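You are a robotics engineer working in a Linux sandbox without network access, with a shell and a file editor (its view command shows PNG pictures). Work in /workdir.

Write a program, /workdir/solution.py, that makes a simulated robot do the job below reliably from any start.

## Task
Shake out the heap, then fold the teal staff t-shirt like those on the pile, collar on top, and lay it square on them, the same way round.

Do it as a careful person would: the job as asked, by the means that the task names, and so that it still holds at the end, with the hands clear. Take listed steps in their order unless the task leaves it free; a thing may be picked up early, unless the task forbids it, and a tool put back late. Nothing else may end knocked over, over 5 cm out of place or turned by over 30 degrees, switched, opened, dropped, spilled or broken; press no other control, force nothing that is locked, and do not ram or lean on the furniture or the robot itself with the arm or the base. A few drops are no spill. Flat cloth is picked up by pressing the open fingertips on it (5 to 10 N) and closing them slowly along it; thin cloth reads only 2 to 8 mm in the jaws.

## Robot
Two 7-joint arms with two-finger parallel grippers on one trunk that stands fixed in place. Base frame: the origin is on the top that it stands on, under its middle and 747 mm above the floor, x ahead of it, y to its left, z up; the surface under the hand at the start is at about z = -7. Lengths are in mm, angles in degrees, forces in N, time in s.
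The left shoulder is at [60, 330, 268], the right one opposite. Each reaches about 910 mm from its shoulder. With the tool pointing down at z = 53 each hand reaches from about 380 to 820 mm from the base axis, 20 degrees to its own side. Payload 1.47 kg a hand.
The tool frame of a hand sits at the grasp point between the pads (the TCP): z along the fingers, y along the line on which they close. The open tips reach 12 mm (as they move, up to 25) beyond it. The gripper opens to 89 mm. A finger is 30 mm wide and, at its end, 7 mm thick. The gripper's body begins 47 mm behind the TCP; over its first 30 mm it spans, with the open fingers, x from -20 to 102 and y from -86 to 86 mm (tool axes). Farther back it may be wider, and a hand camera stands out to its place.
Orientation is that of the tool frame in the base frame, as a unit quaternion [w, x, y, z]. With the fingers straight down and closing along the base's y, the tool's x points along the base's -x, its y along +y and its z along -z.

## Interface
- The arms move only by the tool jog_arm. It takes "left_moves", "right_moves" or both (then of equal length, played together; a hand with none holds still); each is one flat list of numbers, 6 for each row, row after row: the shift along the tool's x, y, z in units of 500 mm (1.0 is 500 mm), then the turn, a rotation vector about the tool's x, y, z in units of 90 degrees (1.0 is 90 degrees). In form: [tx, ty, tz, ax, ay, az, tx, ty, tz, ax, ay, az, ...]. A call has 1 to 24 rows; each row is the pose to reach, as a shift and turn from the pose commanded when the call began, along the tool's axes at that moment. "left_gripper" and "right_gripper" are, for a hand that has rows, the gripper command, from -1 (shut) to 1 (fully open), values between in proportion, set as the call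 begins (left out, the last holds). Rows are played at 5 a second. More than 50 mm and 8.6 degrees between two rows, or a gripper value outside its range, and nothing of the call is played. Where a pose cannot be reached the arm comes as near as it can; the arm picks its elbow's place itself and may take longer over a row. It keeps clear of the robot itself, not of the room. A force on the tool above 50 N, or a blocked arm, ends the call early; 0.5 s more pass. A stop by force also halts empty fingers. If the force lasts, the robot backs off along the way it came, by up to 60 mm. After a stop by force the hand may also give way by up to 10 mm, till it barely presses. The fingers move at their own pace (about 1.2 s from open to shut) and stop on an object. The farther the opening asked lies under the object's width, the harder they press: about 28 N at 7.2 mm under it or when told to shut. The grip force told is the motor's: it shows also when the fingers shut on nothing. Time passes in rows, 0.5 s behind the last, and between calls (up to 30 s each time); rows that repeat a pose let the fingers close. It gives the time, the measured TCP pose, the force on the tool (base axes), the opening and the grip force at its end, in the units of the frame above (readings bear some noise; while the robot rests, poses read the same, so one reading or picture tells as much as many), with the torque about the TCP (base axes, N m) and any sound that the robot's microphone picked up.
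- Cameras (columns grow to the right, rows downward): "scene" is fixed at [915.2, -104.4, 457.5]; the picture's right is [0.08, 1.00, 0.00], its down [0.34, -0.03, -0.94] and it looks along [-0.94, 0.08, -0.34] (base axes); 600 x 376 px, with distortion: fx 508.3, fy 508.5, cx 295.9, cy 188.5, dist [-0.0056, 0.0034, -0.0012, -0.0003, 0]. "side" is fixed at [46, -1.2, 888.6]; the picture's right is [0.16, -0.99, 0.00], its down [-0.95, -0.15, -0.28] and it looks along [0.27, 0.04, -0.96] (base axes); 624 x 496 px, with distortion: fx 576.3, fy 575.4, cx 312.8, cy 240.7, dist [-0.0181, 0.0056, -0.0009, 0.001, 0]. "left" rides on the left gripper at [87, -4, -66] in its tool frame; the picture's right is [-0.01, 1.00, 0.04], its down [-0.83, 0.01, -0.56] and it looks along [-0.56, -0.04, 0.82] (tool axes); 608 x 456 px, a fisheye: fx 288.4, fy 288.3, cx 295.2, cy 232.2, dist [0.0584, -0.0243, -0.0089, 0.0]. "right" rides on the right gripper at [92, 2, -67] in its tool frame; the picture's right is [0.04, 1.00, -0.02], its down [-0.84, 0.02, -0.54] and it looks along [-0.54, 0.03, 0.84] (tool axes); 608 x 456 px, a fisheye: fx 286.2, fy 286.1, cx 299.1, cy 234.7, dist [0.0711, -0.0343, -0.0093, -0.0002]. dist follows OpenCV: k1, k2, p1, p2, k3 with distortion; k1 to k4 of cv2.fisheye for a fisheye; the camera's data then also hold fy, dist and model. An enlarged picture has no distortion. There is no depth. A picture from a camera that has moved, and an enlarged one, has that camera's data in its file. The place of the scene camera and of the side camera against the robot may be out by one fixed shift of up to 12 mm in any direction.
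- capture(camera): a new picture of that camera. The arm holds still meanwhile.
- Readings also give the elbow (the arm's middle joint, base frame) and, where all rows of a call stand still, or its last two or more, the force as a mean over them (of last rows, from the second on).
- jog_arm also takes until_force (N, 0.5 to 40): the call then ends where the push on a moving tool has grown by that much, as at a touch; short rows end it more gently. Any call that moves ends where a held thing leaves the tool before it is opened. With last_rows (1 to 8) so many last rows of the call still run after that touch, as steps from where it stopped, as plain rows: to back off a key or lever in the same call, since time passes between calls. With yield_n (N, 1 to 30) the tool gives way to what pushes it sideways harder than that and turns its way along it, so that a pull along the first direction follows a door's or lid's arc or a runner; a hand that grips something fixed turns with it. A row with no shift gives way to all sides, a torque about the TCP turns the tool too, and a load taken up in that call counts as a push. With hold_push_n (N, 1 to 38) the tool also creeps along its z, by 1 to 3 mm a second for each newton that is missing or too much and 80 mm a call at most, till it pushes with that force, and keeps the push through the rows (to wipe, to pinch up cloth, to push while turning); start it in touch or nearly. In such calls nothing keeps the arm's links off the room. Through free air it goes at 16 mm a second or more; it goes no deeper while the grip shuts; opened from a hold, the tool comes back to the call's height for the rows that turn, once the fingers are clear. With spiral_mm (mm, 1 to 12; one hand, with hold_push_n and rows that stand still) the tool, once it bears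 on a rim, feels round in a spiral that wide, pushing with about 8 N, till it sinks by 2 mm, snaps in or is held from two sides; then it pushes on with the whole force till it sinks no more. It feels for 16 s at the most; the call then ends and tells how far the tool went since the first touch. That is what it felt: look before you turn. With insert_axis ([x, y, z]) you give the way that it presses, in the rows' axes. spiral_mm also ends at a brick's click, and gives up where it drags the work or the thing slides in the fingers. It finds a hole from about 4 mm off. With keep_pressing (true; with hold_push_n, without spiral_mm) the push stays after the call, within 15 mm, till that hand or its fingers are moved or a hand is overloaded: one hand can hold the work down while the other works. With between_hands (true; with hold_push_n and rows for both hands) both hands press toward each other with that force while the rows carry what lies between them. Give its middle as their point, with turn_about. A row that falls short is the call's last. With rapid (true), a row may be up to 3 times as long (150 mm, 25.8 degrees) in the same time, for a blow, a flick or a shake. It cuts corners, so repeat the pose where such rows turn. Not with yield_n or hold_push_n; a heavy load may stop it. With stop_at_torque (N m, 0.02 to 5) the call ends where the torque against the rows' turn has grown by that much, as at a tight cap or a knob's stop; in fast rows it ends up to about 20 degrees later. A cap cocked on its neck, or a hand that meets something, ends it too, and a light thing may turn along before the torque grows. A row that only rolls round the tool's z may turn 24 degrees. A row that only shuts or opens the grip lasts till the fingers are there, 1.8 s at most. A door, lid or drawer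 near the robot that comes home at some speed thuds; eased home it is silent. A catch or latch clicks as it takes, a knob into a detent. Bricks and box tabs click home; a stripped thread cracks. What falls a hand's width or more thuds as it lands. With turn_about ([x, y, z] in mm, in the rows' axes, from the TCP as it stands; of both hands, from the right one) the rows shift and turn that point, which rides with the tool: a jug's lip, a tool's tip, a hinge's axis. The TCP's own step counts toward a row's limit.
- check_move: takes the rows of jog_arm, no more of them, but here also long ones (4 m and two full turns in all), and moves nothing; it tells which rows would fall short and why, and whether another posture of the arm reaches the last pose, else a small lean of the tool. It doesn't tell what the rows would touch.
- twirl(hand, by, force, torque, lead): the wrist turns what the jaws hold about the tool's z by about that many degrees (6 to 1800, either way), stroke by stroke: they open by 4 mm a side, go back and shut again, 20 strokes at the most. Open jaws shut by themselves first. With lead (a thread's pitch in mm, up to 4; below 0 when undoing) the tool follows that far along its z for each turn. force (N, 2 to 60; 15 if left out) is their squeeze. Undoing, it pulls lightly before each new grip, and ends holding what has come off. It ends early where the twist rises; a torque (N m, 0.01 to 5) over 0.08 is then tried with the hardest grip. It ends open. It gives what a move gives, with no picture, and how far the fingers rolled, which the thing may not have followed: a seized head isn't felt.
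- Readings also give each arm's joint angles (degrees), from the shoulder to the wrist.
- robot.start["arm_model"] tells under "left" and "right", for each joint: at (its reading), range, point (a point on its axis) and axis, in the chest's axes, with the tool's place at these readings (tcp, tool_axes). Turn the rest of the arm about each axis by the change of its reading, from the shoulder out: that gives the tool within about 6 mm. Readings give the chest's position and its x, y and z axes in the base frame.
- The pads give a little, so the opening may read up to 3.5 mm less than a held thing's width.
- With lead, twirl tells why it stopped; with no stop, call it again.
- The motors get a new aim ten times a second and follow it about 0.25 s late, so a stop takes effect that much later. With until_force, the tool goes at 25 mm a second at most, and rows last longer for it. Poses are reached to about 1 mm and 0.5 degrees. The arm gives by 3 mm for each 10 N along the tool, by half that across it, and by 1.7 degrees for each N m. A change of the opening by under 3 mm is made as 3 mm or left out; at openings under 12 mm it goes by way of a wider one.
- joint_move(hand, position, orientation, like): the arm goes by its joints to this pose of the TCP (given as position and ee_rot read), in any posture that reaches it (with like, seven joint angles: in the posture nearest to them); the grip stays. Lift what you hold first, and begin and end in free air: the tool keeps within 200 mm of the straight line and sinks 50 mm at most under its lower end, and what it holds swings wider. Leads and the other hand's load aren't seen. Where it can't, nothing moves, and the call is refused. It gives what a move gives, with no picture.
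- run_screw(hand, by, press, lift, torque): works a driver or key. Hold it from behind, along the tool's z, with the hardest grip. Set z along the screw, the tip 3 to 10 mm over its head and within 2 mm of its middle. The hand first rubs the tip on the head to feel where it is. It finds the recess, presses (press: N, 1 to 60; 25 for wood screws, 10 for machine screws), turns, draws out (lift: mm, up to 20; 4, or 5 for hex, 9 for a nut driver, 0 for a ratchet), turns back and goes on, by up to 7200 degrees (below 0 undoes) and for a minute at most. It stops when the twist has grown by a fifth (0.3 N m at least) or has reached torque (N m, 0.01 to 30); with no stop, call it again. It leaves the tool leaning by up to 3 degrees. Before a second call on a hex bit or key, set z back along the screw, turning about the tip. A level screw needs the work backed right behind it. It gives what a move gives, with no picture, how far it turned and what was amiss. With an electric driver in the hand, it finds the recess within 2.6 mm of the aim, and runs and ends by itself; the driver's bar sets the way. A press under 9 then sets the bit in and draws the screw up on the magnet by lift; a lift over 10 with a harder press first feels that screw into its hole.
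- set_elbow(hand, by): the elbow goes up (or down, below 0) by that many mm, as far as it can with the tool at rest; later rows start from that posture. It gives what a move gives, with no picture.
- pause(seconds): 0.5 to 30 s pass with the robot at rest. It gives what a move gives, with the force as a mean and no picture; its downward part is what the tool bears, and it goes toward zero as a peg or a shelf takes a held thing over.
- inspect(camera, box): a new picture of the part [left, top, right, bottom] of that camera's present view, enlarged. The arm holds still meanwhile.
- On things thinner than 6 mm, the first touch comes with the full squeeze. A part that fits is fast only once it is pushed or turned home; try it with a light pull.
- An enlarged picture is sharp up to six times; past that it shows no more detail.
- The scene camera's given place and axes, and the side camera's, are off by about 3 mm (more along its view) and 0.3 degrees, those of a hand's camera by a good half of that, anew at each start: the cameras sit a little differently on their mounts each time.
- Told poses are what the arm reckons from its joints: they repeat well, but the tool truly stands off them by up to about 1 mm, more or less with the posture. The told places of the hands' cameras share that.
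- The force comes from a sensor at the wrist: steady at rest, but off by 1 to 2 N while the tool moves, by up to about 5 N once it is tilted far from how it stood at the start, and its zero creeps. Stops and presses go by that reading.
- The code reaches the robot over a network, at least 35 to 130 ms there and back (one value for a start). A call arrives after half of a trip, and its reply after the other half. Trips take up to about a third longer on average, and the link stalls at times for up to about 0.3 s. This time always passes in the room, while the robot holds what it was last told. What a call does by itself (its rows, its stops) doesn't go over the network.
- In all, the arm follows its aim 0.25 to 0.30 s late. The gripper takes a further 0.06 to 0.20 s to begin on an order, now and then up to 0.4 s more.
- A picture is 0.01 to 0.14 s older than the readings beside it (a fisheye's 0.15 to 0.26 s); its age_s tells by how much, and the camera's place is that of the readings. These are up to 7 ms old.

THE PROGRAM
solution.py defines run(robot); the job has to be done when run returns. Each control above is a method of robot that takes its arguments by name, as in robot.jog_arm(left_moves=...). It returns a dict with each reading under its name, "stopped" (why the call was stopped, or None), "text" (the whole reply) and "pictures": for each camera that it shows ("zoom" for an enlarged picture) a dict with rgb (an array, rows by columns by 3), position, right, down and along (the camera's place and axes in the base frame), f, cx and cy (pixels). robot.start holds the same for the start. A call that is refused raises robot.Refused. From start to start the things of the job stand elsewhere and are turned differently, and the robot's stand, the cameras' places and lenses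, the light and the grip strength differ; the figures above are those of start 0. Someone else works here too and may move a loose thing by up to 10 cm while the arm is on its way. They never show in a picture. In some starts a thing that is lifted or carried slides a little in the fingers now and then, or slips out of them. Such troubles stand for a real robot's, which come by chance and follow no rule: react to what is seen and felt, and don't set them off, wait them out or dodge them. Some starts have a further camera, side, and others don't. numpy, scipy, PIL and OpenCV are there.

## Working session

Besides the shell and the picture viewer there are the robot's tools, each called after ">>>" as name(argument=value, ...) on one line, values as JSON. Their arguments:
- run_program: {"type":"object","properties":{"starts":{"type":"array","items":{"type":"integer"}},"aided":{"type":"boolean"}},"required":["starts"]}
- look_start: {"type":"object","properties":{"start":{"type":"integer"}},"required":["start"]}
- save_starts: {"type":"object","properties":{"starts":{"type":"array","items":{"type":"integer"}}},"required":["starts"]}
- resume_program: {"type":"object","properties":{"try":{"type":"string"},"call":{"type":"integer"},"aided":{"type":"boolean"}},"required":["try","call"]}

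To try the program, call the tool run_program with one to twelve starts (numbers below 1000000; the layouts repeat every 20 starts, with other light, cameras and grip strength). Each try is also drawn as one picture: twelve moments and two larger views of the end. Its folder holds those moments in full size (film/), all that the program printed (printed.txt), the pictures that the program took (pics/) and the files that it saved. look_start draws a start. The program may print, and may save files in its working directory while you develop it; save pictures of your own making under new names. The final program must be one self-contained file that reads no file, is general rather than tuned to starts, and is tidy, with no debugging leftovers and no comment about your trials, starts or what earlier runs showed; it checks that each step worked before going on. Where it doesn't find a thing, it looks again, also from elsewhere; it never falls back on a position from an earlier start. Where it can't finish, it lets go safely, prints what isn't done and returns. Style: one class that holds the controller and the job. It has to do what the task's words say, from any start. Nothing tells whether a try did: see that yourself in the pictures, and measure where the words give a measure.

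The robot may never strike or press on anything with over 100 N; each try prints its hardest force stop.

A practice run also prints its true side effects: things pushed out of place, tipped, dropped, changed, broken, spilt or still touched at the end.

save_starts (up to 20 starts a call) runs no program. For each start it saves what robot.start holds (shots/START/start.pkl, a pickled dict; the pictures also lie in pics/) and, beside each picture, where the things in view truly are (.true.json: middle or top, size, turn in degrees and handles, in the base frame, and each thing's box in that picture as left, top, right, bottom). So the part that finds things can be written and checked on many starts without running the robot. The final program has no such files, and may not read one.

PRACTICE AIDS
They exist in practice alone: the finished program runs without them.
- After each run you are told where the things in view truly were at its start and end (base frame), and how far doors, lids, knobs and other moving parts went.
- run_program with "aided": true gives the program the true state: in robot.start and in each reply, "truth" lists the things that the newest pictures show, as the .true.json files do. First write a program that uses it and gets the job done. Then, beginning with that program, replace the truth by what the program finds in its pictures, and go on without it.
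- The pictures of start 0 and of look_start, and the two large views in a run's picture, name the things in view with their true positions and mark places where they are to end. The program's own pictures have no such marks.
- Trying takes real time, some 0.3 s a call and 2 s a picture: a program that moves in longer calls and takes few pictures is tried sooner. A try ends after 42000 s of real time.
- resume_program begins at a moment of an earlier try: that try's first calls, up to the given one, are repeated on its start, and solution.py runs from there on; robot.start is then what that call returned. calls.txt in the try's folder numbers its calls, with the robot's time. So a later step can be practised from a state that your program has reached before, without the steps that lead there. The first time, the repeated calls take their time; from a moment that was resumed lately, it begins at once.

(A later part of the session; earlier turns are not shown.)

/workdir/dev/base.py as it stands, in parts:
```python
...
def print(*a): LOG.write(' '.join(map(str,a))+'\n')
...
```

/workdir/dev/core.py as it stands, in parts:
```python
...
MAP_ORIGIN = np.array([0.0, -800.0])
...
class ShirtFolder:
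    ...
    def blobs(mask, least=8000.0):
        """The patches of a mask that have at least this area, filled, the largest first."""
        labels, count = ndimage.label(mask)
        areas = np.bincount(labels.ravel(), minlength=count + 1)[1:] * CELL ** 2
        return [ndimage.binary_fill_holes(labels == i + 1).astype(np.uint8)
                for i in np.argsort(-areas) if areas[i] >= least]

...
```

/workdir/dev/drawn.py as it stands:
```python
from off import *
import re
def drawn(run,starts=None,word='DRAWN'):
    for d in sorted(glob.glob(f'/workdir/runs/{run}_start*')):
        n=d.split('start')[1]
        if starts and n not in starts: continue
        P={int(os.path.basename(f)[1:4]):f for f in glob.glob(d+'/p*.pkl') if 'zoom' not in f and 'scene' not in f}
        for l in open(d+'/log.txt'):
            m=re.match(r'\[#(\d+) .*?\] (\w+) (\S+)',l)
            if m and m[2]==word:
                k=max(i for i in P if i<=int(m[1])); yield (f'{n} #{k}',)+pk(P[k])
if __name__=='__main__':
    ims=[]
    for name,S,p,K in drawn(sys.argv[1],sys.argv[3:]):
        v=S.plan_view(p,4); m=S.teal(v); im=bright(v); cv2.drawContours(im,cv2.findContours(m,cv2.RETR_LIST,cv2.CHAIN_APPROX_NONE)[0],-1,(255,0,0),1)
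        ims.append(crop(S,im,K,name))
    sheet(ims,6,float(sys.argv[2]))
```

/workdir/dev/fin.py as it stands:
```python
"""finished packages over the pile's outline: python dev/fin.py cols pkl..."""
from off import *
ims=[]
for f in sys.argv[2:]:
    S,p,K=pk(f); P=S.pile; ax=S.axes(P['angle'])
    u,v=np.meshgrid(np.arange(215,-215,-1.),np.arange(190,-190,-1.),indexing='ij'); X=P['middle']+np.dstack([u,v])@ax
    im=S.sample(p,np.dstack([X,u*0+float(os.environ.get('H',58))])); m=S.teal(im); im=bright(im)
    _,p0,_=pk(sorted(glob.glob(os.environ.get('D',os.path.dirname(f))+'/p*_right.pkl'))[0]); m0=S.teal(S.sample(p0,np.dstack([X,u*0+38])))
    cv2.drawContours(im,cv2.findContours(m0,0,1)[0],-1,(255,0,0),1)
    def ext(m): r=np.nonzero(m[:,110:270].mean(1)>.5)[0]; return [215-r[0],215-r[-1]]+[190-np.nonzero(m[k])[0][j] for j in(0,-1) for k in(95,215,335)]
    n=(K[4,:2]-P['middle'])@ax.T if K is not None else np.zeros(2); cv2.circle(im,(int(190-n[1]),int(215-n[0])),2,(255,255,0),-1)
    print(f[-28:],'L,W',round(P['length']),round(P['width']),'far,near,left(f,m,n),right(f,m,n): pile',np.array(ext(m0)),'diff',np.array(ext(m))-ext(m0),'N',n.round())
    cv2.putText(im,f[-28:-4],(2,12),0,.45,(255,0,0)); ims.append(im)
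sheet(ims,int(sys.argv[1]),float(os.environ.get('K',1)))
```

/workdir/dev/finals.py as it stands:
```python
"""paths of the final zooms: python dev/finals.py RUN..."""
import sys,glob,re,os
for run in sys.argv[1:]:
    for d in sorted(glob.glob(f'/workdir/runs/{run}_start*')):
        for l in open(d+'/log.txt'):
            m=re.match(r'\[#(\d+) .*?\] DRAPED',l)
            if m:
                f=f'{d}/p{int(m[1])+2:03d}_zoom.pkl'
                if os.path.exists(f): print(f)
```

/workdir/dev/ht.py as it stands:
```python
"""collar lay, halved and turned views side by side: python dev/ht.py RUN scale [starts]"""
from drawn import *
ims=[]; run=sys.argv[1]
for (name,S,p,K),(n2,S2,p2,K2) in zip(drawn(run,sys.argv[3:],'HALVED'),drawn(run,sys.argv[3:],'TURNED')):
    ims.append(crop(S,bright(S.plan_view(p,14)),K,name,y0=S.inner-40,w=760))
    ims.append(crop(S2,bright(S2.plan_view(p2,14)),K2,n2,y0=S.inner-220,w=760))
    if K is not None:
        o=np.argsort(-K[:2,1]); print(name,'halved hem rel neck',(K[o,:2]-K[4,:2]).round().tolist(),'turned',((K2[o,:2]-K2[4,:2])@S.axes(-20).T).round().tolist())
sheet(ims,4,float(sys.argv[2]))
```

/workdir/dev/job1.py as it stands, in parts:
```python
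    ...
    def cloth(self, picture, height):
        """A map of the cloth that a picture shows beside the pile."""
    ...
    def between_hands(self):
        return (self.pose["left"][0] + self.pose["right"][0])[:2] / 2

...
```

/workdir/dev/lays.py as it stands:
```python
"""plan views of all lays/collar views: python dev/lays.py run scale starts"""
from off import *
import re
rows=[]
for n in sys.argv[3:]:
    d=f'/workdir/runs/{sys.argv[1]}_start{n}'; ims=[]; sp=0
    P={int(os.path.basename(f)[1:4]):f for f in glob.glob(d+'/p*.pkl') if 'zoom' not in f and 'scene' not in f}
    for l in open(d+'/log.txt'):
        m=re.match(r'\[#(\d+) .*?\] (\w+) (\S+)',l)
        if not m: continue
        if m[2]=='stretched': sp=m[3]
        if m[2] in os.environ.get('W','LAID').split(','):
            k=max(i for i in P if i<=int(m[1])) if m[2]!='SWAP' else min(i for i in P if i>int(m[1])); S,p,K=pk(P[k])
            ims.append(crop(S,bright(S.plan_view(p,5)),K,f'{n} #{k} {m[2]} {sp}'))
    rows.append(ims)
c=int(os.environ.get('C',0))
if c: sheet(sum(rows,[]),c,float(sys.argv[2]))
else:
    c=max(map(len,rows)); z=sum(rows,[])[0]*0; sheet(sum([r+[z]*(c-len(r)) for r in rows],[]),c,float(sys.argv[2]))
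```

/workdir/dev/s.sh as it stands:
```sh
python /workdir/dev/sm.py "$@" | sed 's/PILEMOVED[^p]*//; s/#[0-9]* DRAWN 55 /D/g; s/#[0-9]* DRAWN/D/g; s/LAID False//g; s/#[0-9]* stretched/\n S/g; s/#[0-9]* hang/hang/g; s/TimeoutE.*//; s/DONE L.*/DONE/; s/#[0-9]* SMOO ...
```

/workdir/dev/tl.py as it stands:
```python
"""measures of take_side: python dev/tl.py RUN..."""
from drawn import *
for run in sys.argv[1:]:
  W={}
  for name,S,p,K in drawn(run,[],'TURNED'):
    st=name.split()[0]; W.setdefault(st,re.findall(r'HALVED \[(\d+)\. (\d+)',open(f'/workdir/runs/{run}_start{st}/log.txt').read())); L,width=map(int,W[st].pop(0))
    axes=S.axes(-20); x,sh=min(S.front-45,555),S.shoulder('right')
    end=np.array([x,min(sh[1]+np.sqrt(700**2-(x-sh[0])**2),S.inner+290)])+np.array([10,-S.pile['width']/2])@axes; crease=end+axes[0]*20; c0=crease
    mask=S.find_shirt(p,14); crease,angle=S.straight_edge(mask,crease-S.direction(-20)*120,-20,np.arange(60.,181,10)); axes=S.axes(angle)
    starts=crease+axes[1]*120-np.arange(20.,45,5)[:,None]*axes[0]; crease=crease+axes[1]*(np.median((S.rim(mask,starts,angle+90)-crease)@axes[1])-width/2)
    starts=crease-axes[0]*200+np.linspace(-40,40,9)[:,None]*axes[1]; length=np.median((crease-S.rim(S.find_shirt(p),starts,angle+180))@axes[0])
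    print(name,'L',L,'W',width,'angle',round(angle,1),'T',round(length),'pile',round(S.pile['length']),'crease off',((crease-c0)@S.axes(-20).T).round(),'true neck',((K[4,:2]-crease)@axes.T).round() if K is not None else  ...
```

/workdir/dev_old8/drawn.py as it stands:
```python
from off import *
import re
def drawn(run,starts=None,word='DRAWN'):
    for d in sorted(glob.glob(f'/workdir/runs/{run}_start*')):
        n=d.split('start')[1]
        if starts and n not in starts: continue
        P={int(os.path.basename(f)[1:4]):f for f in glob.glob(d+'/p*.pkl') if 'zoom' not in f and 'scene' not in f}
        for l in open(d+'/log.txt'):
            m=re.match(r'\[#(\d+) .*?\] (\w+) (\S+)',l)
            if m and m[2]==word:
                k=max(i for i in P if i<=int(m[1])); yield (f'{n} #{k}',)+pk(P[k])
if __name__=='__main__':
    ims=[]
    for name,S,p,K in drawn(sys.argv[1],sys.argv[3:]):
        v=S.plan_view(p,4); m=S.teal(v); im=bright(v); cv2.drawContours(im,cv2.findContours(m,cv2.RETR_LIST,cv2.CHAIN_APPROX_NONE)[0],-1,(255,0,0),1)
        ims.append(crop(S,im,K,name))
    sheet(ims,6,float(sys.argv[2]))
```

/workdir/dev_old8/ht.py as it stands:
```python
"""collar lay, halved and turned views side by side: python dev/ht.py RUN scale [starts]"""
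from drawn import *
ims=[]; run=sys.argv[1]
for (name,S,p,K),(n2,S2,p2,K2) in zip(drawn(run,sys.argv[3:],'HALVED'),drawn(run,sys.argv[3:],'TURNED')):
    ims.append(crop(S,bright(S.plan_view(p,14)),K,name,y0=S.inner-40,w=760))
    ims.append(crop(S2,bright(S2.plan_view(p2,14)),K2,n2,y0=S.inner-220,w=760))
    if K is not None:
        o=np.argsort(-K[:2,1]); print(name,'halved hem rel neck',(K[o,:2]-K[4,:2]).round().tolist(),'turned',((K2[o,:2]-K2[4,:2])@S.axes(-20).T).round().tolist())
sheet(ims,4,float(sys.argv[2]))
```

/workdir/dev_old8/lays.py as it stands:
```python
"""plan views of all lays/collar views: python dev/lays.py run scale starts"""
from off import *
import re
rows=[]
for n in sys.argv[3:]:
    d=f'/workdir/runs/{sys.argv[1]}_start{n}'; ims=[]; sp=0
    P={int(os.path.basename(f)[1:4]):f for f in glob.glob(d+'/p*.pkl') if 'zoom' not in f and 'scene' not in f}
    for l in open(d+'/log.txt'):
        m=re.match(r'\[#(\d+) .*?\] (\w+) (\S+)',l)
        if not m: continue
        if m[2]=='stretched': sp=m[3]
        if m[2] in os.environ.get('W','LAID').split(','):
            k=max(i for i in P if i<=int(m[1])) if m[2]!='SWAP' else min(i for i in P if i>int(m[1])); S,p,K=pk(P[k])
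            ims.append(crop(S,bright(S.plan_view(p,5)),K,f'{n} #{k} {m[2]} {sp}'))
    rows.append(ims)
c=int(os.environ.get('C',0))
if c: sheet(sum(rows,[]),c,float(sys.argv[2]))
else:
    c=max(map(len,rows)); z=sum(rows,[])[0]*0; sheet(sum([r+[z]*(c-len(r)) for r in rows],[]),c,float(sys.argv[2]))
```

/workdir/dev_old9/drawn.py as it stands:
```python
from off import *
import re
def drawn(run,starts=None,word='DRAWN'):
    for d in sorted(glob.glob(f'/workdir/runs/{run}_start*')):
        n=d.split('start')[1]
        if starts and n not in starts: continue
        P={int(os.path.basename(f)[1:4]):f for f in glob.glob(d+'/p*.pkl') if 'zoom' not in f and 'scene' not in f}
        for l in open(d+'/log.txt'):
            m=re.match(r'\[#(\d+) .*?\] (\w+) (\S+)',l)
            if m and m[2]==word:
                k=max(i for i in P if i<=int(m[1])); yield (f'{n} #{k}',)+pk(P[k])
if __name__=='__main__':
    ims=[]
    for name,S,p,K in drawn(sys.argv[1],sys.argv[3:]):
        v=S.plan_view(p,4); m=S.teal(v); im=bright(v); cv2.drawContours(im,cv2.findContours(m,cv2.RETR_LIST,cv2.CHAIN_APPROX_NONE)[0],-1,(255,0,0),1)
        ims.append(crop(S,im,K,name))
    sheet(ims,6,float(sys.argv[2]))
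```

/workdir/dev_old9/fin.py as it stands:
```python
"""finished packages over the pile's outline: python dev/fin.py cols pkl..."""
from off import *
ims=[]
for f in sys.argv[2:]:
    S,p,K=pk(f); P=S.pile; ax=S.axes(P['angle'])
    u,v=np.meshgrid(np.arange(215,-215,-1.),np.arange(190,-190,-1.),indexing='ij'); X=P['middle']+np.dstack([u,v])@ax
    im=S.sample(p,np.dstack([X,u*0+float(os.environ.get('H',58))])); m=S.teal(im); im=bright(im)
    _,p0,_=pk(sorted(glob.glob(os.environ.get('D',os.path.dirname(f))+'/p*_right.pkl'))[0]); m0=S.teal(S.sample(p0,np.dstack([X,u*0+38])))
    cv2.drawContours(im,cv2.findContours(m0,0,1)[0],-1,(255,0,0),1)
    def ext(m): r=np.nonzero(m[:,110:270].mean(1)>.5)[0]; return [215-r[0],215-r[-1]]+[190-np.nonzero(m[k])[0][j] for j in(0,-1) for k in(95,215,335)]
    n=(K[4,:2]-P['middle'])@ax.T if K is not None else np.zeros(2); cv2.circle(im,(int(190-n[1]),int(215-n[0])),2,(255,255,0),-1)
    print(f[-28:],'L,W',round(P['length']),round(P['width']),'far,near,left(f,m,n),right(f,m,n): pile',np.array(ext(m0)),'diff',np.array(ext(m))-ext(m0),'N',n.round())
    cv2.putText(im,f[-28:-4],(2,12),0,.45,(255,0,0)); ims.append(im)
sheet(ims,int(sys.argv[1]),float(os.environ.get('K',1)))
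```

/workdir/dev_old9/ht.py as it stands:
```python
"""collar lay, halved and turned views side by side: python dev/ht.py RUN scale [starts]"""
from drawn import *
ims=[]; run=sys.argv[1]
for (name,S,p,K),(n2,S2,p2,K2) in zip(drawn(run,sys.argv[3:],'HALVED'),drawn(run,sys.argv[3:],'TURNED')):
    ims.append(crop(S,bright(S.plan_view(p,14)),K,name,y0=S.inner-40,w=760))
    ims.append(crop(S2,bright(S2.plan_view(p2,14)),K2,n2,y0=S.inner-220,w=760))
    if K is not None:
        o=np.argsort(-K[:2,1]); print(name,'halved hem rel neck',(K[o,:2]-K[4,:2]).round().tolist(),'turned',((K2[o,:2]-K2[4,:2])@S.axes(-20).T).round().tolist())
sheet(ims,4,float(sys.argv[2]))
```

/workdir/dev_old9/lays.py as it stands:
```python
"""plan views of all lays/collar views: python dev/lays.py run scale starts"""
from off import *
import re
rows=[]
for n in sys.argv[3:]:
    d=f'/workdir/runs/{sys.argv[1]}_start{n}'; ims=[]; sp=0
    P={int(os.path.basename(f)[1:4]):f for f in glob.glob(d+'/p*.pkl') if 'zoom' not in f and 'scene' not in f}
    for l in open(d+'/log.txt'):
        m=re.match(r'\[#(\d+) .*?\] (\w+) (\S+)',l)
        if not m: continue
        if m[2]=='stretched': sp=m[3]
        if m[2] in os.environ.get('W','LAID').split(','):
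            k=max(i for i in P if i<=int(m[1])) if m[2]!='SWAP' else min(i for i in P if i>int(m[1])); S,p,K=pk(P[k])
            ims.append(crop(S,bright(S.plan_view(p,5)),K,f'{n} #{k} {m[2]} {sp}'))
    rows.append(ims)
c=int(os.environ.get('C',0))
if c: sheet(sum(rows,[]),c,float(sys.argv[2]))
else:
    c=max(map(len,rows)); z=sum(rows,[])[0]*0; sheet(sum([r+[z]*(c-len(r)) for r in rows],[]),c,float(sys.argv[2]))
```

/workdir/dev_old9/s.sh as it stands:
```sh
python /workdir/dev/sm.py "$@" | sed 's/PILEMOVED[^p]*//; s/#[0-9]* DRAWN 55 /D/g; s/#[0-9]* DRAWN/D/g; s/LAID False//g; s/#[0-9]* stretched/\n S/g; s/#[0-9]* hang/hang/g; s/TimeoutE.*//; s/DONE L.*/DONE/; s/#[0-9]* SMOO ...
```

>>> run_program(starts=[160,162,166,167,168,169,172,173,175,178,189,209], aided=true)

```text
start 160: the program ran to its end; ended at 332 s after 182 calls; force stops 0; side effects: none; picture: runs/022_start160/film.png
truly, at the start (base frame, mm): teal staff t-shirt middle [278.0, -43.0, 32.0], its own corners (two of the hem, then the upper outer ends) [[282.0, 49.0, -5.0], [319.0, -49.0, -5.0], [163.0, 23.0, 7.0], [355.0, 30.0, -6.0]], the middle of its top edge [271.0, -162.0, -2.0], 13% lying open; folded teal t-shirt middle [374.0, -372.0, 29.0]; folded teal t-shirt middle [379.0, -379.0, 11.0]; shirt board middle [378.0, -377.0, -3.0], turned 76.0 degrees
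truly, at the end (base frame, mm): teal staff t-shirt middle [397.0, -379.0, 51.0], its own corners (two of the hem, then the upper outer ends) [[262.0, -365.0, 41.0], [280.0, -306.0, 49.0], [326.0, -410.0, 56.0], [369.0, -327.0, 40.0]], the middle of its top edge [225.0, -354.0, 41.0], 27% lying open
The shirt lies folded on the pile.

start 162: the program ran to its end; ended at 279 s after 138 calls; force stops 0; side effects: none; picture: runs/022_start162/film.png
truly, at the start (base frame, mm): teal staff t-shirt middle [282.0, 173.0, 43.0], its own corners (two of the hem, then the upper outer ends) [[268.0, 266.0, 3.0], [301.0, 164.0, 1.0], [152.0, 246.0, 11.0], [337.0, 246.0, 1.0]], the middle of its top edge [257.0, 62.0, 4.0], 12% lying open; folded teal t-shirt middle [368.0, -188.0, 36.0]; folded teal t-shirt middle [375.0, -193.0, 17.0]; shirt board middle [373.0, -191.0, 4.0], turned 99.0 degrees
truly, at the end (base frame, mm): teal staff t-shirt middle [386.0, -182.0, 58.0], its own corners (two of the hem, then the upper outer ends) [[236.0, -222.0, 47.0], [261.0, -173.0, 57.0], [341.0, -252.0, 54.0], [339.0, -157.0, 45.0]], the middle of its top edge [217.0, -212.0, 49.0], 26% lying open
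The shirt lies folded on the pile.

start 166: the program ran to its end; ended at 267 s after 136 calls; force stops 0; side effects: none; picture: runs/022_start166/film.png
truly, at the start (base frame, mm): teal staff t-shirt middle [287.0, 114.0, 37.0], its own corners (two of the hem, then the upper outer ends) [[286.0, 208.0, -3.0], [305.0, 102.0, -5.0], [168.0, 203.0, 5.0], [352.0, 179.0, -5.0]], the middle of its top edge [249.0, 7.0, -2.0], 12% lying open; folded teal t-shirt middle [362.0, -224.0, 30.0]; folded teal t-shirt middle [368.0, -230.0, 11.0]; shirt board middle [367.0, -228.0, -2.0], turned 88.0 degrees
truly, at the end (base frame, mm): teal staff t-shirt middle [381.0, -227.0, 53.0], its own corners (two of the hem, then the upper outer ends) [[233.0, -241.0, 41.0], [251.0, -213.0, 42.0], [334.0, -287.0, 48.0], [315.0, -176.0, 40.0]], the middle of its top edge [205.0, -204.0, 41.0], 27% lying open
The shirt lies folded on the pile.

start 167: the program ran to its end; ended at 319 s after 160 calls; force stops 0; side effects: none; picture: runs/022_start167/film.png
truly, at the start (base frame, mm): teal staff t-shirt middle [248.0, 117.0, 42.0], its own corners (two of the hem, then the upper outer ends) [[252.0, 23.0, 2.0], [230.0, 128.0, 0.0], [369.0, 31.0, 10.0], [186.0, 51.0, -1.0]], the middle of its top edge [285.0, 224.0, 3.0], 12% lying open; folded teal t-shirt middle [362.0, -194.0, 34.0]; folded teal t-shirt middle [368.0, -200.0, 15.0]; shirt board middle [366.0, -198.0, 2.0], turned 87.0 degrees
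truly, at the end (base frame, mm): teal staff t-shirt middle [386.0, -197.0, 58.0], its own corners (two of the hem, then the upper outer ends) [[246.0, -189.0, 53.0], [284.0, -145.0, 55.0], [329.0, -236.0, 53.0], [336.0, -150.0, 44.0]], the middle of its top edge [206.0, -198.0, 46.0], 28% lying open
The shirt lies folded on the pile.

start 168: the program ran to its end; ended at 286 s after 140 calls; force stops 0; side effects: none; picture: runs/022_start168/film.png
truly, at the start (base frame, mm): teal staff t-shirt middle [195.0, 172.0, 42.0], its own corners (two of the hem, then the upper outer ends) [[209.0, 80.0, 1.0], [176.0, 182.0, -1.0], [325.0, 101.0, 10.0], [140.0, 100.0, -1.0]], the middle of its top edge [219.0, 284.0, 2.0], 12% lying open; folded teal t-shirt middle [351.0, -177.0, 34.0]; folded teal t-shirt middle [358.0, -182.0, 15.0]; shirt board middle [356.0, -180.0, 2.0], turned 94.0 degrees
truly, at the end (base frame, mm): teal staff t-shirt middle [375.0, -175.0, 57.0], its own corners (two of the hem, then the upper outer ends) [[216.0, -201.0, 45.0], [220.0, -166.0, 46.0], [343.0, -245.0, 54.0], [335.0, -150.0, 44.0]], the middle of its top edge [213.0, -187.0, 60.0], 26% lying open
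The shirt lies folded on the pile.

start 169: the program ran to its end; ended at 369 s after 186 calls; force stops 0; side effects: none; picture: runs/022_start169/film.png
truly, at the start (base frame, mm): teal staff t-shirt middle [240.0, -63.0, 42.0], its own corners (two of the hem, then the upper outer ends) [[251.0, -156.0, 2.0], [222.0, -53.0, 0.0], [368.0, -139.0, 10.0], [183.0, -133.0, -1.0]], the middle of its top edge [268.0, 48.0, 3.0], 12% lying open; folded teal t-shirt middle [389.0, -449.0, 34.0]; folded teal t-shirt middle [396.0, -454.0, 15.0]; shirt board middle [394.0, -453.0, 2.0], turned 95.0 degrees
truly, at the end (base frame, mm): teal staff t-shirt middle [392.0, 1.0, 19.0], its own corners (two of the hem, then the upper outer ends) [[528.0, 45.0, -1.0], [435.0, -90.0, 80.0], [535.0, 297.0, 6.0], [177.0, -221.0, 13.0]], the middle of its top edge [385.0, 42.0, 17.0], 27% lying open
Setback: the halved shirt didn't stay square.

start 172: the program ran to its end; ended at 296 s after 152 calls; force stops 0; side effects: none; picture: runs/022_start172/film.png
truly, at the start (base frame, mm): teal staff t-shirt middle [224.0, 148.0, 42.0], its own corners (two of the hem, then the upper outer ends) [[238.0, 56.0, 2.0], [205.0, 158.0, 0.0], [354.0, 76.0, 10.0], [169.0, 76.0, -1.0]], the middle of its top edge [249.0, 259.0, 3.0], 12% lying open; folded teal t-shirt middle [372.0, -193.0, 34.0]; folded teal t-shirt middle [379.0, -198.0, 15.0]; shirt board middle [377.0, -197.0, 2.0], turned 97.0 degrees
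truly, at the end (base frame, mm): teal staff t-shirt middle [395.0, -193.0, 57.0], its own corners (two of the hem, then the upper outer ends) [[239.0, -243.0, 48.0], [242.0, -197.0, 46.0], [353.0, -261.0, 56.0], [359.0, -148.0, 44.0]], the middle of its top edge [228.0, -213.0, 49.0], 27% lying open
The shirt lies folded on the pile.

start 173: the program ran to its end; ended at 273 s after 133 calls; force stops 0; side effects: none; picture: runs/022_start173/film.png
truly, at the start (base frame, mm): teal staff t-shirt middle [264.0, 192.0, 34.0], its own corners (two of the hem, then the upper outer ends) [[263.0, 269.0, -7.0], [284.0, 156.0, -6.0], [119.0, 181.0, -6.0], [331.0, 239.0, -8.0]], the middle of its top edge [230.0, 61.0, -4.0], 14% lying open; folded teal t-shirt middle [337.0, -201.0, 28.0]; folded teal t-shirt middle [343.0, -207.0, 9.0]; shirt board middle [342.0, -205.0, -4.0], turned 87.0 degrees
truly, at the end (base frame, mm): teal staff t-shirt middle [363.0, -197.0, 53.0], its own corners (two of the hem, then the upper outer ends) [[228.0, -213.0, 39.0], [218.0, -132.0, 38.0], [325.0, -252.0, 58.0], [339.0, -143.0, 38.0]], the middle of its top edge [211.0, -207.0, 53.0], 24% lying open
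The shirt lies folded on the pile.

start 175: the program ran to its end; ended at 234 s after 113 calls; force stops 0; side effects: none; picture: runs/022_start175/film.png
truly, at the start (base frame, mm): teal staff t-shirt middle [236.0, 153.0, 43.0], its own corners (two of the hem, then the upper outer ends) [[249.0, 61.0, 2.0], [217.0, 163.0, 0.0], [366.0, 81.0, 10.0], [181.0, 82.0, 0.0]], the middle of its top edge [261.0, 265.0, 3.0], 12% lying open; folded teal t-shirt middle [382.0, -198.0, 35.0]; folded teal t-shirt middle [388.0, -203.0, 16.0]; shirt board middle [387.0, -202.0, 3.0], turned 89.0 degrees
truly, at the end (base frame, mm): teal staff t-shirt middle [403.0, -200.0, 57.0], its own corners (two of the hem, then the upper outer ends) [[252.0, -228.0, 46.0], [281.0, -184.0, 46.0], [379.0, -266.0, 60.0], [317.0, -149.0, 46.0]], the middle of its top edge [228.0, -184.0, 46.0], 26% lying open
The shirt lies folded on the pile.

start 178: the program ran to its end; ended at 239 s after 127 calls; force stops 0; side effects: none; picture: runs/022_start178/film.png
truly, at the start (base frame, mm): teal staff t-shirt middle [235.0, 106.0, 36.0], its own corners (two of the hem, then the upper outer ends) [[243.0, 12.0, -4.0], [216.0, 116.0, -6.0], [360.0, 26.0, 4.0], [175.0, 37.0, -6.0]], the middle of its top edge [266.0, 215.0, -3.0], 12% lying open; folded teal t-shirt middle [347.0, -244.0, 29.0]; folded teal t-shirt middle [353.0, -250.0, 10.0]; shirt board middle [351.0, -248.0, -3.0], turned 89.0 degrees
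truly, at the end (base frame, mm): teal staff t-shirt middle [369.0, -245.0, 51.0], its own corners (two of the hem, then the upper outer ends) [[226.0, -245.0, 40.0], [240.0, -210.0, 40.0], [331.0, -299.0, 47.0], [300.0, -181.0, 39.0]], the middle of its top edge [190.0, -233.0, 40.0], 27% lying open
The shirt lies folded on the pile.

start 189: the program ran to its end; ended at 241 s after 125 calls; force stops 0; side effects: none; picture: runs/022_start189/film.png
truly, at the start (base frame, mm): teal staff t-shirt middle [240.0, -63.0, 42.0], its own corners (two of the hem, then the upper outer ends) [[251.0, -156.0, 2.0], [222.0, -53.0, 0.0], [368.0, -139.0, 10.0], [183.0, -133.0, -1.0]], the middle of its top edge [268.0, 48.0, 3.0], 12% lying open; folded teal t-shirt middle [389.0, -449.0, 34.0]; folded teal t-shirt middle [396.0, -454.0, 15.0]; shirt board middle [394.0, -453.0, 2.0], turned 95.0 degrees
truly, at the end (base frame, mm): teal staff t-shirt middle [403.0, -451.0, 58.0], its own corners (two of the hem, then the upper outer ends) [[269.0, -493.0, 46.0], [315.0, -429.0, 56.0], [349.0, -490.0, 58.0], [324.0, -416.0, 44.0]], the middle of its top edge [229.0, -452.0, 45.0], 27% lying open
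The shirt lies folded on the pile.

start 209: the program ran to its end; ended at 228 s after 104 calls; force stops 0; side effects: none; picture: runs/022_start209/film.png
truly, at the start (base frame, mm): teal staff t-shirt middle [240.0, -63.0, 42.0], its own corners (two of the hem, then the upper outer ends) [[251.0, -156.0, 2.0], [222.0, -53.0, 0.0], [368.0, -139.0, 10.0], [183.0, -133.0, -1.0]], the middle of its top edge [268.0, 48.0, 3.0], 12% lying open; folded teal t-shirt middle [389.0, -449.0, 34.0]; folded teal t-shirt middle [396.0, -454.0, 15.0]; shirt board middle [394.0, -453.0, 2.0], turned 95.0 degrees
truly, at the end (base frame, mm): teal staff t-shirt middle [411.0, -448.0, 59.0], its own corners (two of the hem, then the upper outer ends) [[278.0, -447.0, 46.0], [288.0, -392.0, 51.0], [393.0, -494.0, 62.0], [317.0, -403.0, 45.0]], the middle of its top edge [241.0, -459.0, 46.0], 26% lying open
The shirt lies folded on the pile.
```

```bash
cd /workdir && sh dev/s.sh 022 | sed -e 's/p([^)]*) *//g' -e 's/#[0-9]* //g'; python dev/tl.py 022;  python dev/fin.py 4 $(python dev/finals.py 022) | sed 's/L,W.*diff//'
```

```text
160 | hang 572 hang 769 
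 S 682 Dz275 [-56. -119.]  
 S 662 Dz305 [-60. -156.]  
 S 449 D 2 z417 [-16.  35.] COLLAR None true [590.  29.] False D 18 z428 [-20.  39.] COLLAR None true [583.  29.] False Dz460 [-72.  33.]  
 S 449 D 2 z399 [  -8. -162.] COLLAR None true [246. -126.] False D 18 z413 [-20. -162.] COLLAR None true [247. -126.] False Dz446 [-62. -162.] LAID True 
 S 428 D 2 z432 [-10. -26.] COLLAR [598. 114.  45.] true [598. 110.] False CLOTH 641 HALVED [335. 457.] SM 0.0/0.46 TURNED (139,360) DRAPED x SM 0.0/0.58 | [6309s t=332] DONE
162 | hang 545 hang 686 
 S 674 Dz265 [-84. -213.]  
 S 668 Dz432 [-112.  144.] LAID True 
 S 453 D 2 z443 [-8. 54.] COLLAR [599. 272. -15.] true [595. 272.] True SWAP x 
 S 475 D 2 z456 [-6. 90.] COLLAR [596. 294.  -2.] true [588. 291.] False CLOTH 663 HALVED [324. 473.] SM 0.2/0.68 TURNED (136,353) DRAPED x SM 0.4/0.69 | [5709s t=278] DONE
166 | hang 544 hang 674 
 S 610 Dz265 [-148.  -76.]  
 S 546 Dz449 [-58.  29.]  
 S 682 Dz381 [-64. 151.] LAID True 
 S 444 D 2 z448 [-8. 59.] COLLAR [583. 265.  -6.] true [586. 271.] False CLOTH 645 HALVED [322. 489.] SM 0.0/0.57 TURNED (142,361) DRAPED x SM 0.5/0.71 | [6061s t=267] DONE
167 | hang 725 hang 661 
 S 649 Dz267 [-152.  115.]  
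 S 594 Dz349 [-64. -80.]  
 S 682 Dz432 [-64. -158.] LAID True 
 S 459 D 2 z446 [-8. -50.] COLLAR [593. 286.  24.] true [593. 281.] True SWAP x 
 S 465 D 2 z448 [-12. -33.] COLLAR [587. 301.  36.] true [585. 295.] False CLOTH 649 HALVED [324. 485.] SM 0.1/0.60 TURNED (138,366) DRAPED x SM 2.6/0.68 | [6399s t=318] DONE
168 | hang 726 hang 666 
 S 672 Dz362 [-66. -130.]  
 S 682 Dz438 [-86. -174.] LAID True 
 S 460 D 2 z463 [-6. -63.] COLLAR [557. 291.  15.] true [560. 295.] True SWAP x 
 S 459 D 2 z440 [-4. -45.] COLLAR [553. 309.  30.] true [553. 309.] False CLOTH 614 HALVED [307. 482.] SM 0.2/0.55 TURNED (135,357) DRAPED x SM 0.1/0.61 | [5721s t=286] DONE
169 | hang 754 hang 768 
 S 682 Dz300 [-62. -96.]  
 S 658 Dz408 [-64. -168.] LAID True 
 S 452 D 2 z431 [-12. -17.] COLLAR [582.  66.  10.] true [579.  69.] False CLOTH 627 HALVED [328. 483.] TURNED None TROUBLE the halved shirt didn't stay square hang 586 hang 765 
 S 682 Dz369 [-66. 130.]  
 S 682 Dz378 [-60. 191.] LAID True TIMEOUT x | [6545s t=369] PUTDOWN x L[451,51,489] F[0.4,-0.2,-0.6] o88.8 R[449,-457,488] F[-0.4,0.1,0.0] o88.8
172 | hang 716 hang 588 hang 784 
 S 682 Dz377 [-62. -110.]  
 S 682 Dz428 [-60. -182.] LAID True 
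 S 449 D 2 z447 [-4. -52.] COLLAR [583. 288.  14.] true [582. 283.] True SWAP x 
 S 462 D 2 z447 [-14. -32.] COLLAR [569. 308.  25.] true [565. 293.] False CLOTH 634 HALVED [321. 485.] SM 0.0/0.49 TURNED (134,360) DRAPED x SM 0.1/0.66 | [5919s t=295] DONE
173 | hang 574 hang 735 
 S 682 Dz265 [-126. -148.]  
 S 602 Dz310 [-56. -219.]  
 S 441 D 2 z461 [-16.  50.] COLLAR [553. 296.  -4.] true [557. 302.] True SWAP x 
 S 460 D 2 z478 [-8. 60.] COLLAR [556. 300. -16.] true [561. 298.] False CLOTH 654 HALVED [320. 472.] SM 0.0/0.57 TURNED (130,363) DRAPED x SM 0.4/0.64 | [5675s t=273] DONE
175 | hang 737 hang 703 
 S 679 Dz265 [-72. -139.]  
 S 630 Dz435 [-96. -158.] LAID True 
 S 451 D 2 z447 [-16. -22.] COLLAR [588. 291.  15.] true [592. 289.] False CLOTH 649 HALVED [330. 471.] SM 0.0/0.54 TURNED (140,361) DRAPED x SM 1.0/0.67 | [4934s t=233] DONE
178 | hang 748 hang 764 
 S 682 Dz381 [-56. -87.]  
 S 682 Dz437 [-68. -179.] LAID True 
 S 443 D 2 z452 [-14. -39.] COLLAR [578. 253.  17.] true [579. 260.] False CLOTH 645 HALVED [328. 485.] SM 0.0/0.55 TURNED (140,367) DRAPED x SM 0.1/0.63 | [5231s t=238] DONE
189 | hang 741 hang 750 
 S 682 Dz299 [-64. -148.]  
 S 682 Dz417 [-68. -188.] LAID True 
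 S 466 D 2 z438 [-14. -39.] COLLAR [586.  71.  29.] true [590.  75.] False CLOTH 638 HALVED [330. 485.] SM 0.0/0.51 TURNED (144,362) DRAPED x SM 0.5/0.71 | [4828s t=241] DONE
209 | hang 737 hang 773 
 S 682 Dz265 [-72.  54.]  
 S 565 Dz330 [-64. -122.] LAID True 
 S 452 D 2 z407 [-14. -31.] COLLAR [582.  72.  20.] true [581.  71.] False CLOTH 604 HALVED [327. 479.] SM 0.0/0.60 TURNED (138,376) DRAPED x SM 0.4/0.70 | [4636s t=228] DONE
160 #166 L 335 W 457 angle -18.6 T 340 pile 337 crease off [-5. -5.] true neck [-340.  -18.]
162 #122 L 324 W 473 angle -18.2 T 336 pile 337 crease off [11. -4.] true neck [-338.  -21.]
166 #119 L 322 W 489 angle -17.1 T 348 pile 336 crease off [ 7. -9.] true neck [-349.   13.]
167 #144 L 324 W 485 angle -19.0 T 340 pile 338 crease off [  3. -10.] true neck [-341.   -3.]
168 #123 L 307 W 482 angle -20.0 T 334 pile 338 crease off [ 2. -2.] true neck [-319.  -10.]
169 #104 L 328 W 483 angle -15.7 T 356 pile 337 crease off [ 4. -9.] true neck [-348.   31.]
172 #135 L 321 W 485 angle -17.9 T 333 pile 338 crease off [ -6. -10.] true neck [-327.   -3.]
173 #117 L 320 W 472 angle -18.9 T 323 pile 338 crease off [-8.  2.] true neck [-308.    0.]
175 #97 L 330 W 471 angle -20.0 T 343 pile 334 crease off [-2. -5.] true neck [-345.    2.]
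178 #110 L 328 W 485 angle -18.6 T 341 pile 336 crease off [-0. -5.] true neck [-343.   12.]
189 #109 L 330 W 485 angle -19.6 T 352 pile 336 crease off [ 9. -7.] true neck [-357.    6.]
209 #88 L 327 W 479 angle -18.6 T 339 pile 338 crease off [ -4. -13.] true neck [-338.   22.]
s/022_start160/p180_zoom.pkl  [ 3  7 -1  1  3 -1 -7  1] N [-160.  -14.]
s/022_start162/p136_zoom.pkl  [-1  1  1  2  3  6  3  5] N [-167.    1.]
s/022_start166/p134_zoom.pkl  [-1 -4 -2 -2  0  3 -7 -1] N [-166.   16.]
s/022_start167/p158_zoom.pkl  [  1  -1   2   3   1   0 -10  -5] N [-168.   -8.]
s/022_start168/p138_zoom.pkl  [ 3  9 -1  0 -2  5 -1  6] N [-153.    4.]
s/022_start172/p150_zoom.pkl  [ 0  7  1  1 -1  4 -6  0] N [-153.   -1.]
s/022_start173/p131_zoom.pkl  [ 0 10  0  2 -4  5  4  5] N [-136.  -11.]
s/022_start175/p111_zoom.pkl  [ 0  3  3 -3 -7  7 -1 -5] N [-167.   16.]
s/022_start178/p125_zoom.pkl  [-1 -3  5  3  0  4 -6  2] N [-170.   11.]
s/022_start189/p123_zoom.pkl  [ -2  -4  -5  -3   1  -2 -11   1] N [-172.   18.]
s/022_start209/p102_zoom.pkl  [ 1  3  2 -1  6  0 -4  6] N [-158.    7.]
```

View /workdir/v/a.jpg

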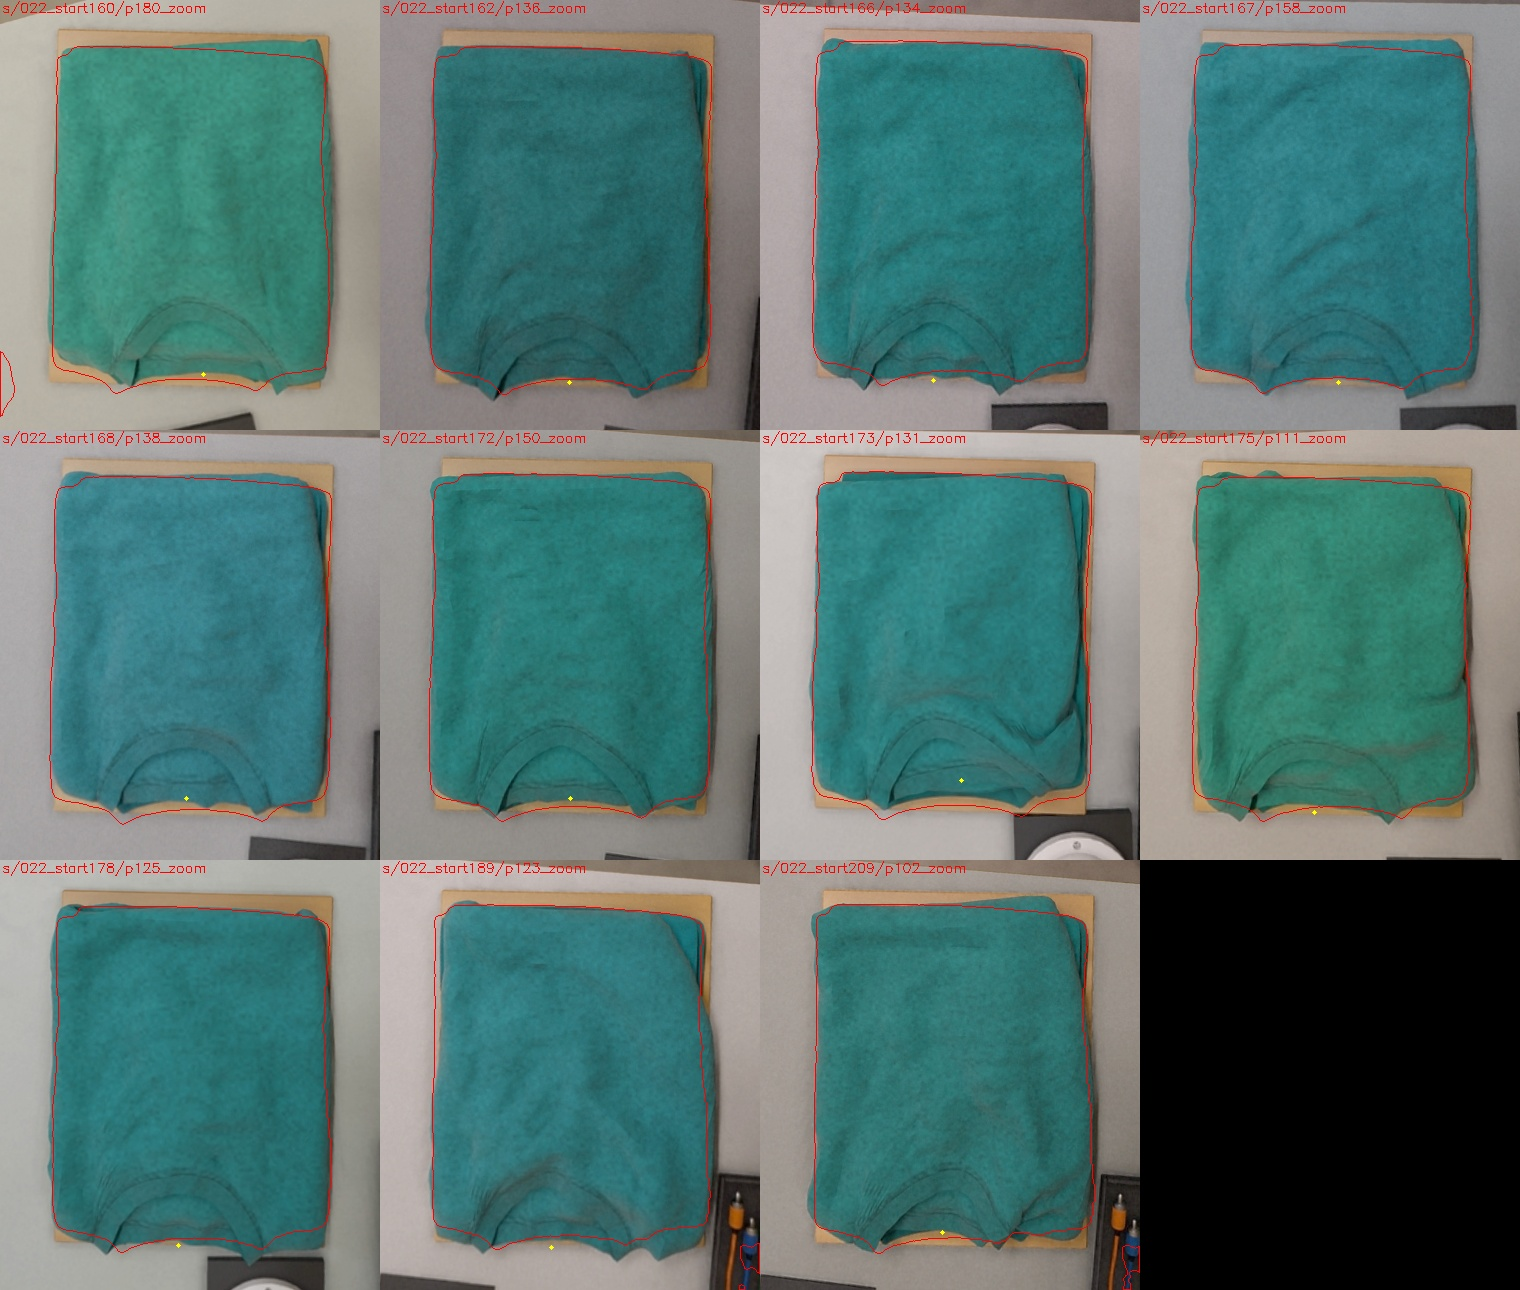

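```bash
cd /workdir && python dev/ht.py 022 0.9 160 168 169 172 173 175 189 209
```

```text
160 #156 halved hem rel neck [[-28.0, 207.0], [12.0, -216.0]] turned [[34.0, 226.0], [107.0, -160.0]]
168 #112 halved hem rel neck [[-11.0, 201.0], [-24.0, -237.0]] turned [[46.0, 142.0], [20.0, -225.0]]
169 #93 halved hem rel neck [[-20.0, 227.0], [-7.0, -249.0]] turned [[66.0, 223.0], [60.0, -248.0]]
172 #125 halved hem rel neck [[-3.0, 239.0], [-24.0, -222.0]] turned [[35.0, 246.0], [25.0, -218.0]]
173 #107 halved hem rel neck [[16.0, 214.0], [-40.0, -232.0]] turned [[-11.0, 221.0], [57.0, -191.0]]
175 #87 halved hem rel neck [[-19.0, 232.0], [-3.0, -230.0]] turned [[88.0, 199.0], [49.0, -238.0]]
189 #99 halved hem rel neck [[-27.0, 236.0], [-2.0, -238.0]] turned [[115.0, 196.0], [71.0, -243.0]]
209 #77 halved hem rel neck [[-12.0, 232.0], [11.0, -245.0]] turned [[80.0, 187.0], [62.0, -265.0]]
```

View /workdir/v/a.jpg

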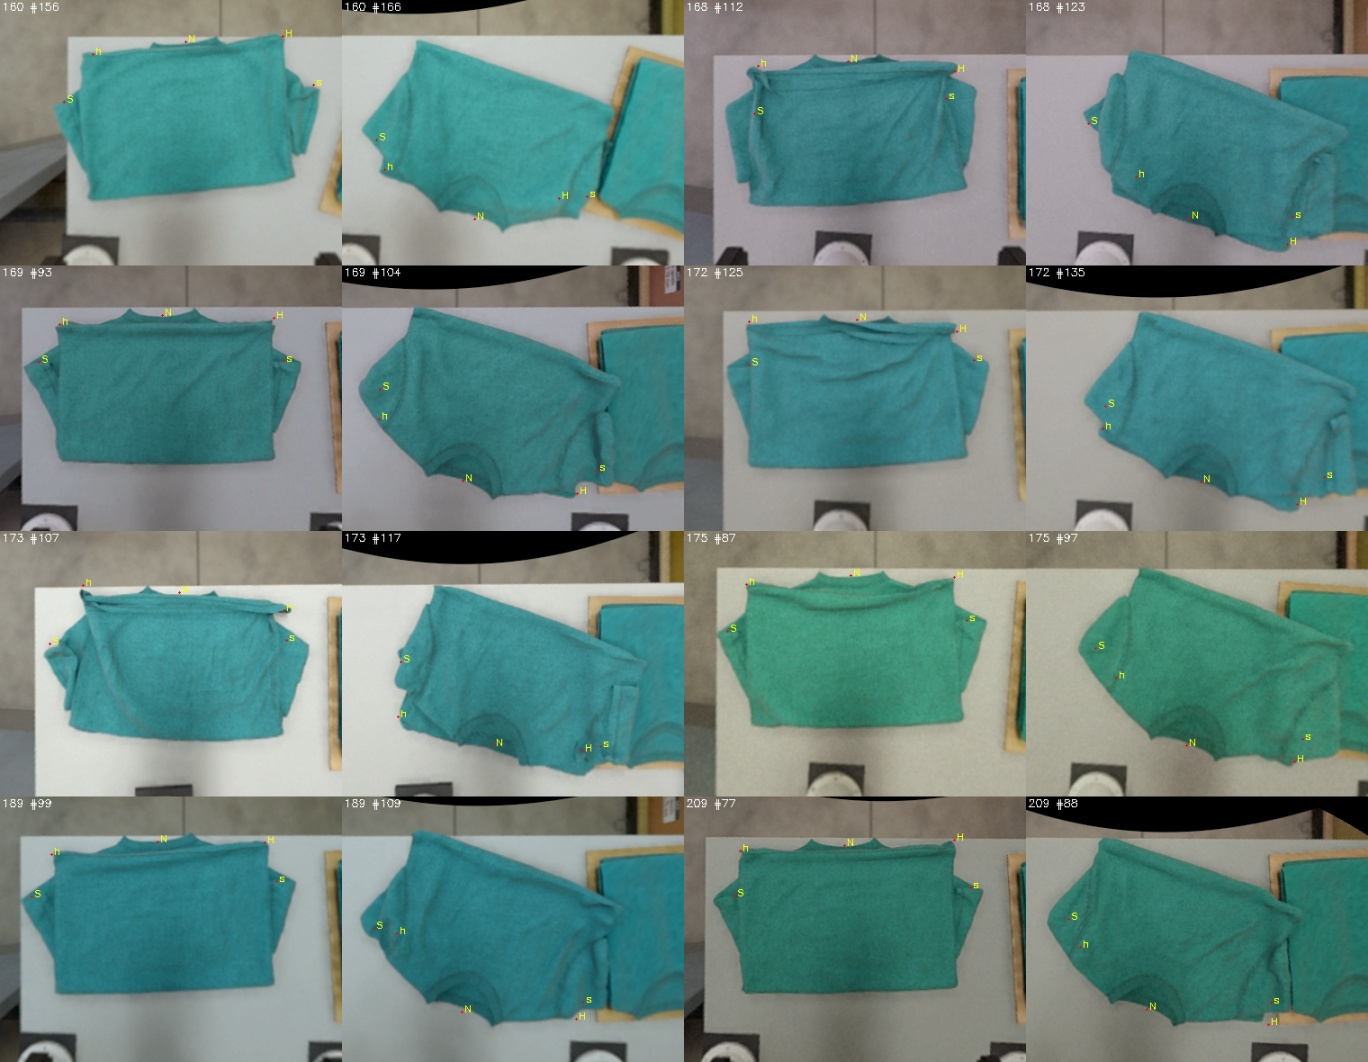

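```bash
cd /workdir && cat > /tmp/c.py <<'EOF'
import sys; sys.path.insert(0,'/workdir/dev')
from drawn import *
def fit(S,mask):
    CELL=2.;MAP_ORIGIN=G['MAP_ORIGIN']
    ends = CELL * (mask * np.arange(len(mask))[:, None]).max(axis=0)
    offsets, fits = np.arange(-140.0, 141, 4), []
    for half in (58, 66, 74, 82):
        beside = np.abs(offsets) - half
        shapes = np.c_[np.ones_like(offsets), offsets, np.interp(beside, [-82, -25, 0, 20], [0, 0.2, 1, 0]), np.minimum(20 - beside, 0)]
        for y in S.between_hands()[1] + np.arange(-88, 89, 4):
            edge = ends[((y + offsets - MAP_ORIGIN[1]) / CELL).astype(int)]
            f = np.linalg.lstsq(shapes, edge, rcond=None)[0]
            fits.append((np.abs(shapes @ f - edge).mean(), y, *f))
    return min(fits)
for name,S,p,K in drawn('022',[],'COLLAR'):
    m=S.blobs(S.cloth(p,4))[0]; print(name,np.round(fit(S,m),2).tolist(),S.between_hands().round())
EOF
python /tmp/c.py; W=COLLAR,LAID C=4 python dev/lays.py 022 0.85 160
```

```text
160 #85 [4.16, 159.32, 583.45, -0.26, 6.26, 0.57] [245.  71.]
160 #88 [4.56, 159.32, 580.83, -0.25, 4.46, 0.57] [245.  71.]
160 #122 [1.21, 91.64, 566.94, -0.26, -3.4, 0.15] [245.  72.]
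160 #125 [1.23, 75.64, 558.52, -0.26, -0.9, 0.05] [245.  72.]
160 #151 [1.31, 118.08, 597.6, -0.12, 11.51, 0.51] [245.  82.]
162 #83 [1.76, 271.98, 599.11, 0.03, 17.19, 0.23] [246. 284.]
162 #107 [3.26, 294.48, 595.98, 0.03, 22.29, 0.29] [245. 278.]
166 #105 [1.5, 265.38, 583.32, 0.02, 17.83, 0.31] [245. 265.]
167 #107 [1.34, 282.48, 593.54, -0.05, 17.72, 0.31] [245. 270.]
167 #128 [2.54, 301.35, 587.34, -0.08, 21.62, 0.27] [245. 269.]
168 #89 [1.51, 291.49, 557.49, -0.05, 17.13, 0.27] [244. 287.]
168 #106 [2.53, 308.57, 552.72, -0.07, 25.2, 0.34] [244. 289.]
169 #86 [1.73, 62.39, 582.78, 0.0, 14.37, 0.33] [245.  50.]
172 #100 [1.26, 287.84, 582.66, -0.03, 18.52, 0.24] [245. 276.]
172 #120 [2.19, 307.91, 569.44, -0.04, 22.53, 0.3] [245. 276.]
173 #80 [0.99, 295.74, 553.06, -0.0, 15.26, 0.38] [245. 304.]
173 #102 [2.14, 299.74, 555.87, 0.05, 20.61, 0.31] [245. 304.]
175 #82 [1.04, 290.83, 588.24, -0.01, 17.05, 0.39] [245. 267.]
178 #94 [1.4, 256.84, 577.79, -0.05, 15.53, 0.33] [245. 237.]
189 #93 [1.47, 71.21, 586.21, -0.06, 15.13, 0.37] [245.  47.]
209 #70 [1.13, 71.56, 582.0, -0.03, 15.77, 0.32] [245.  48.]
```

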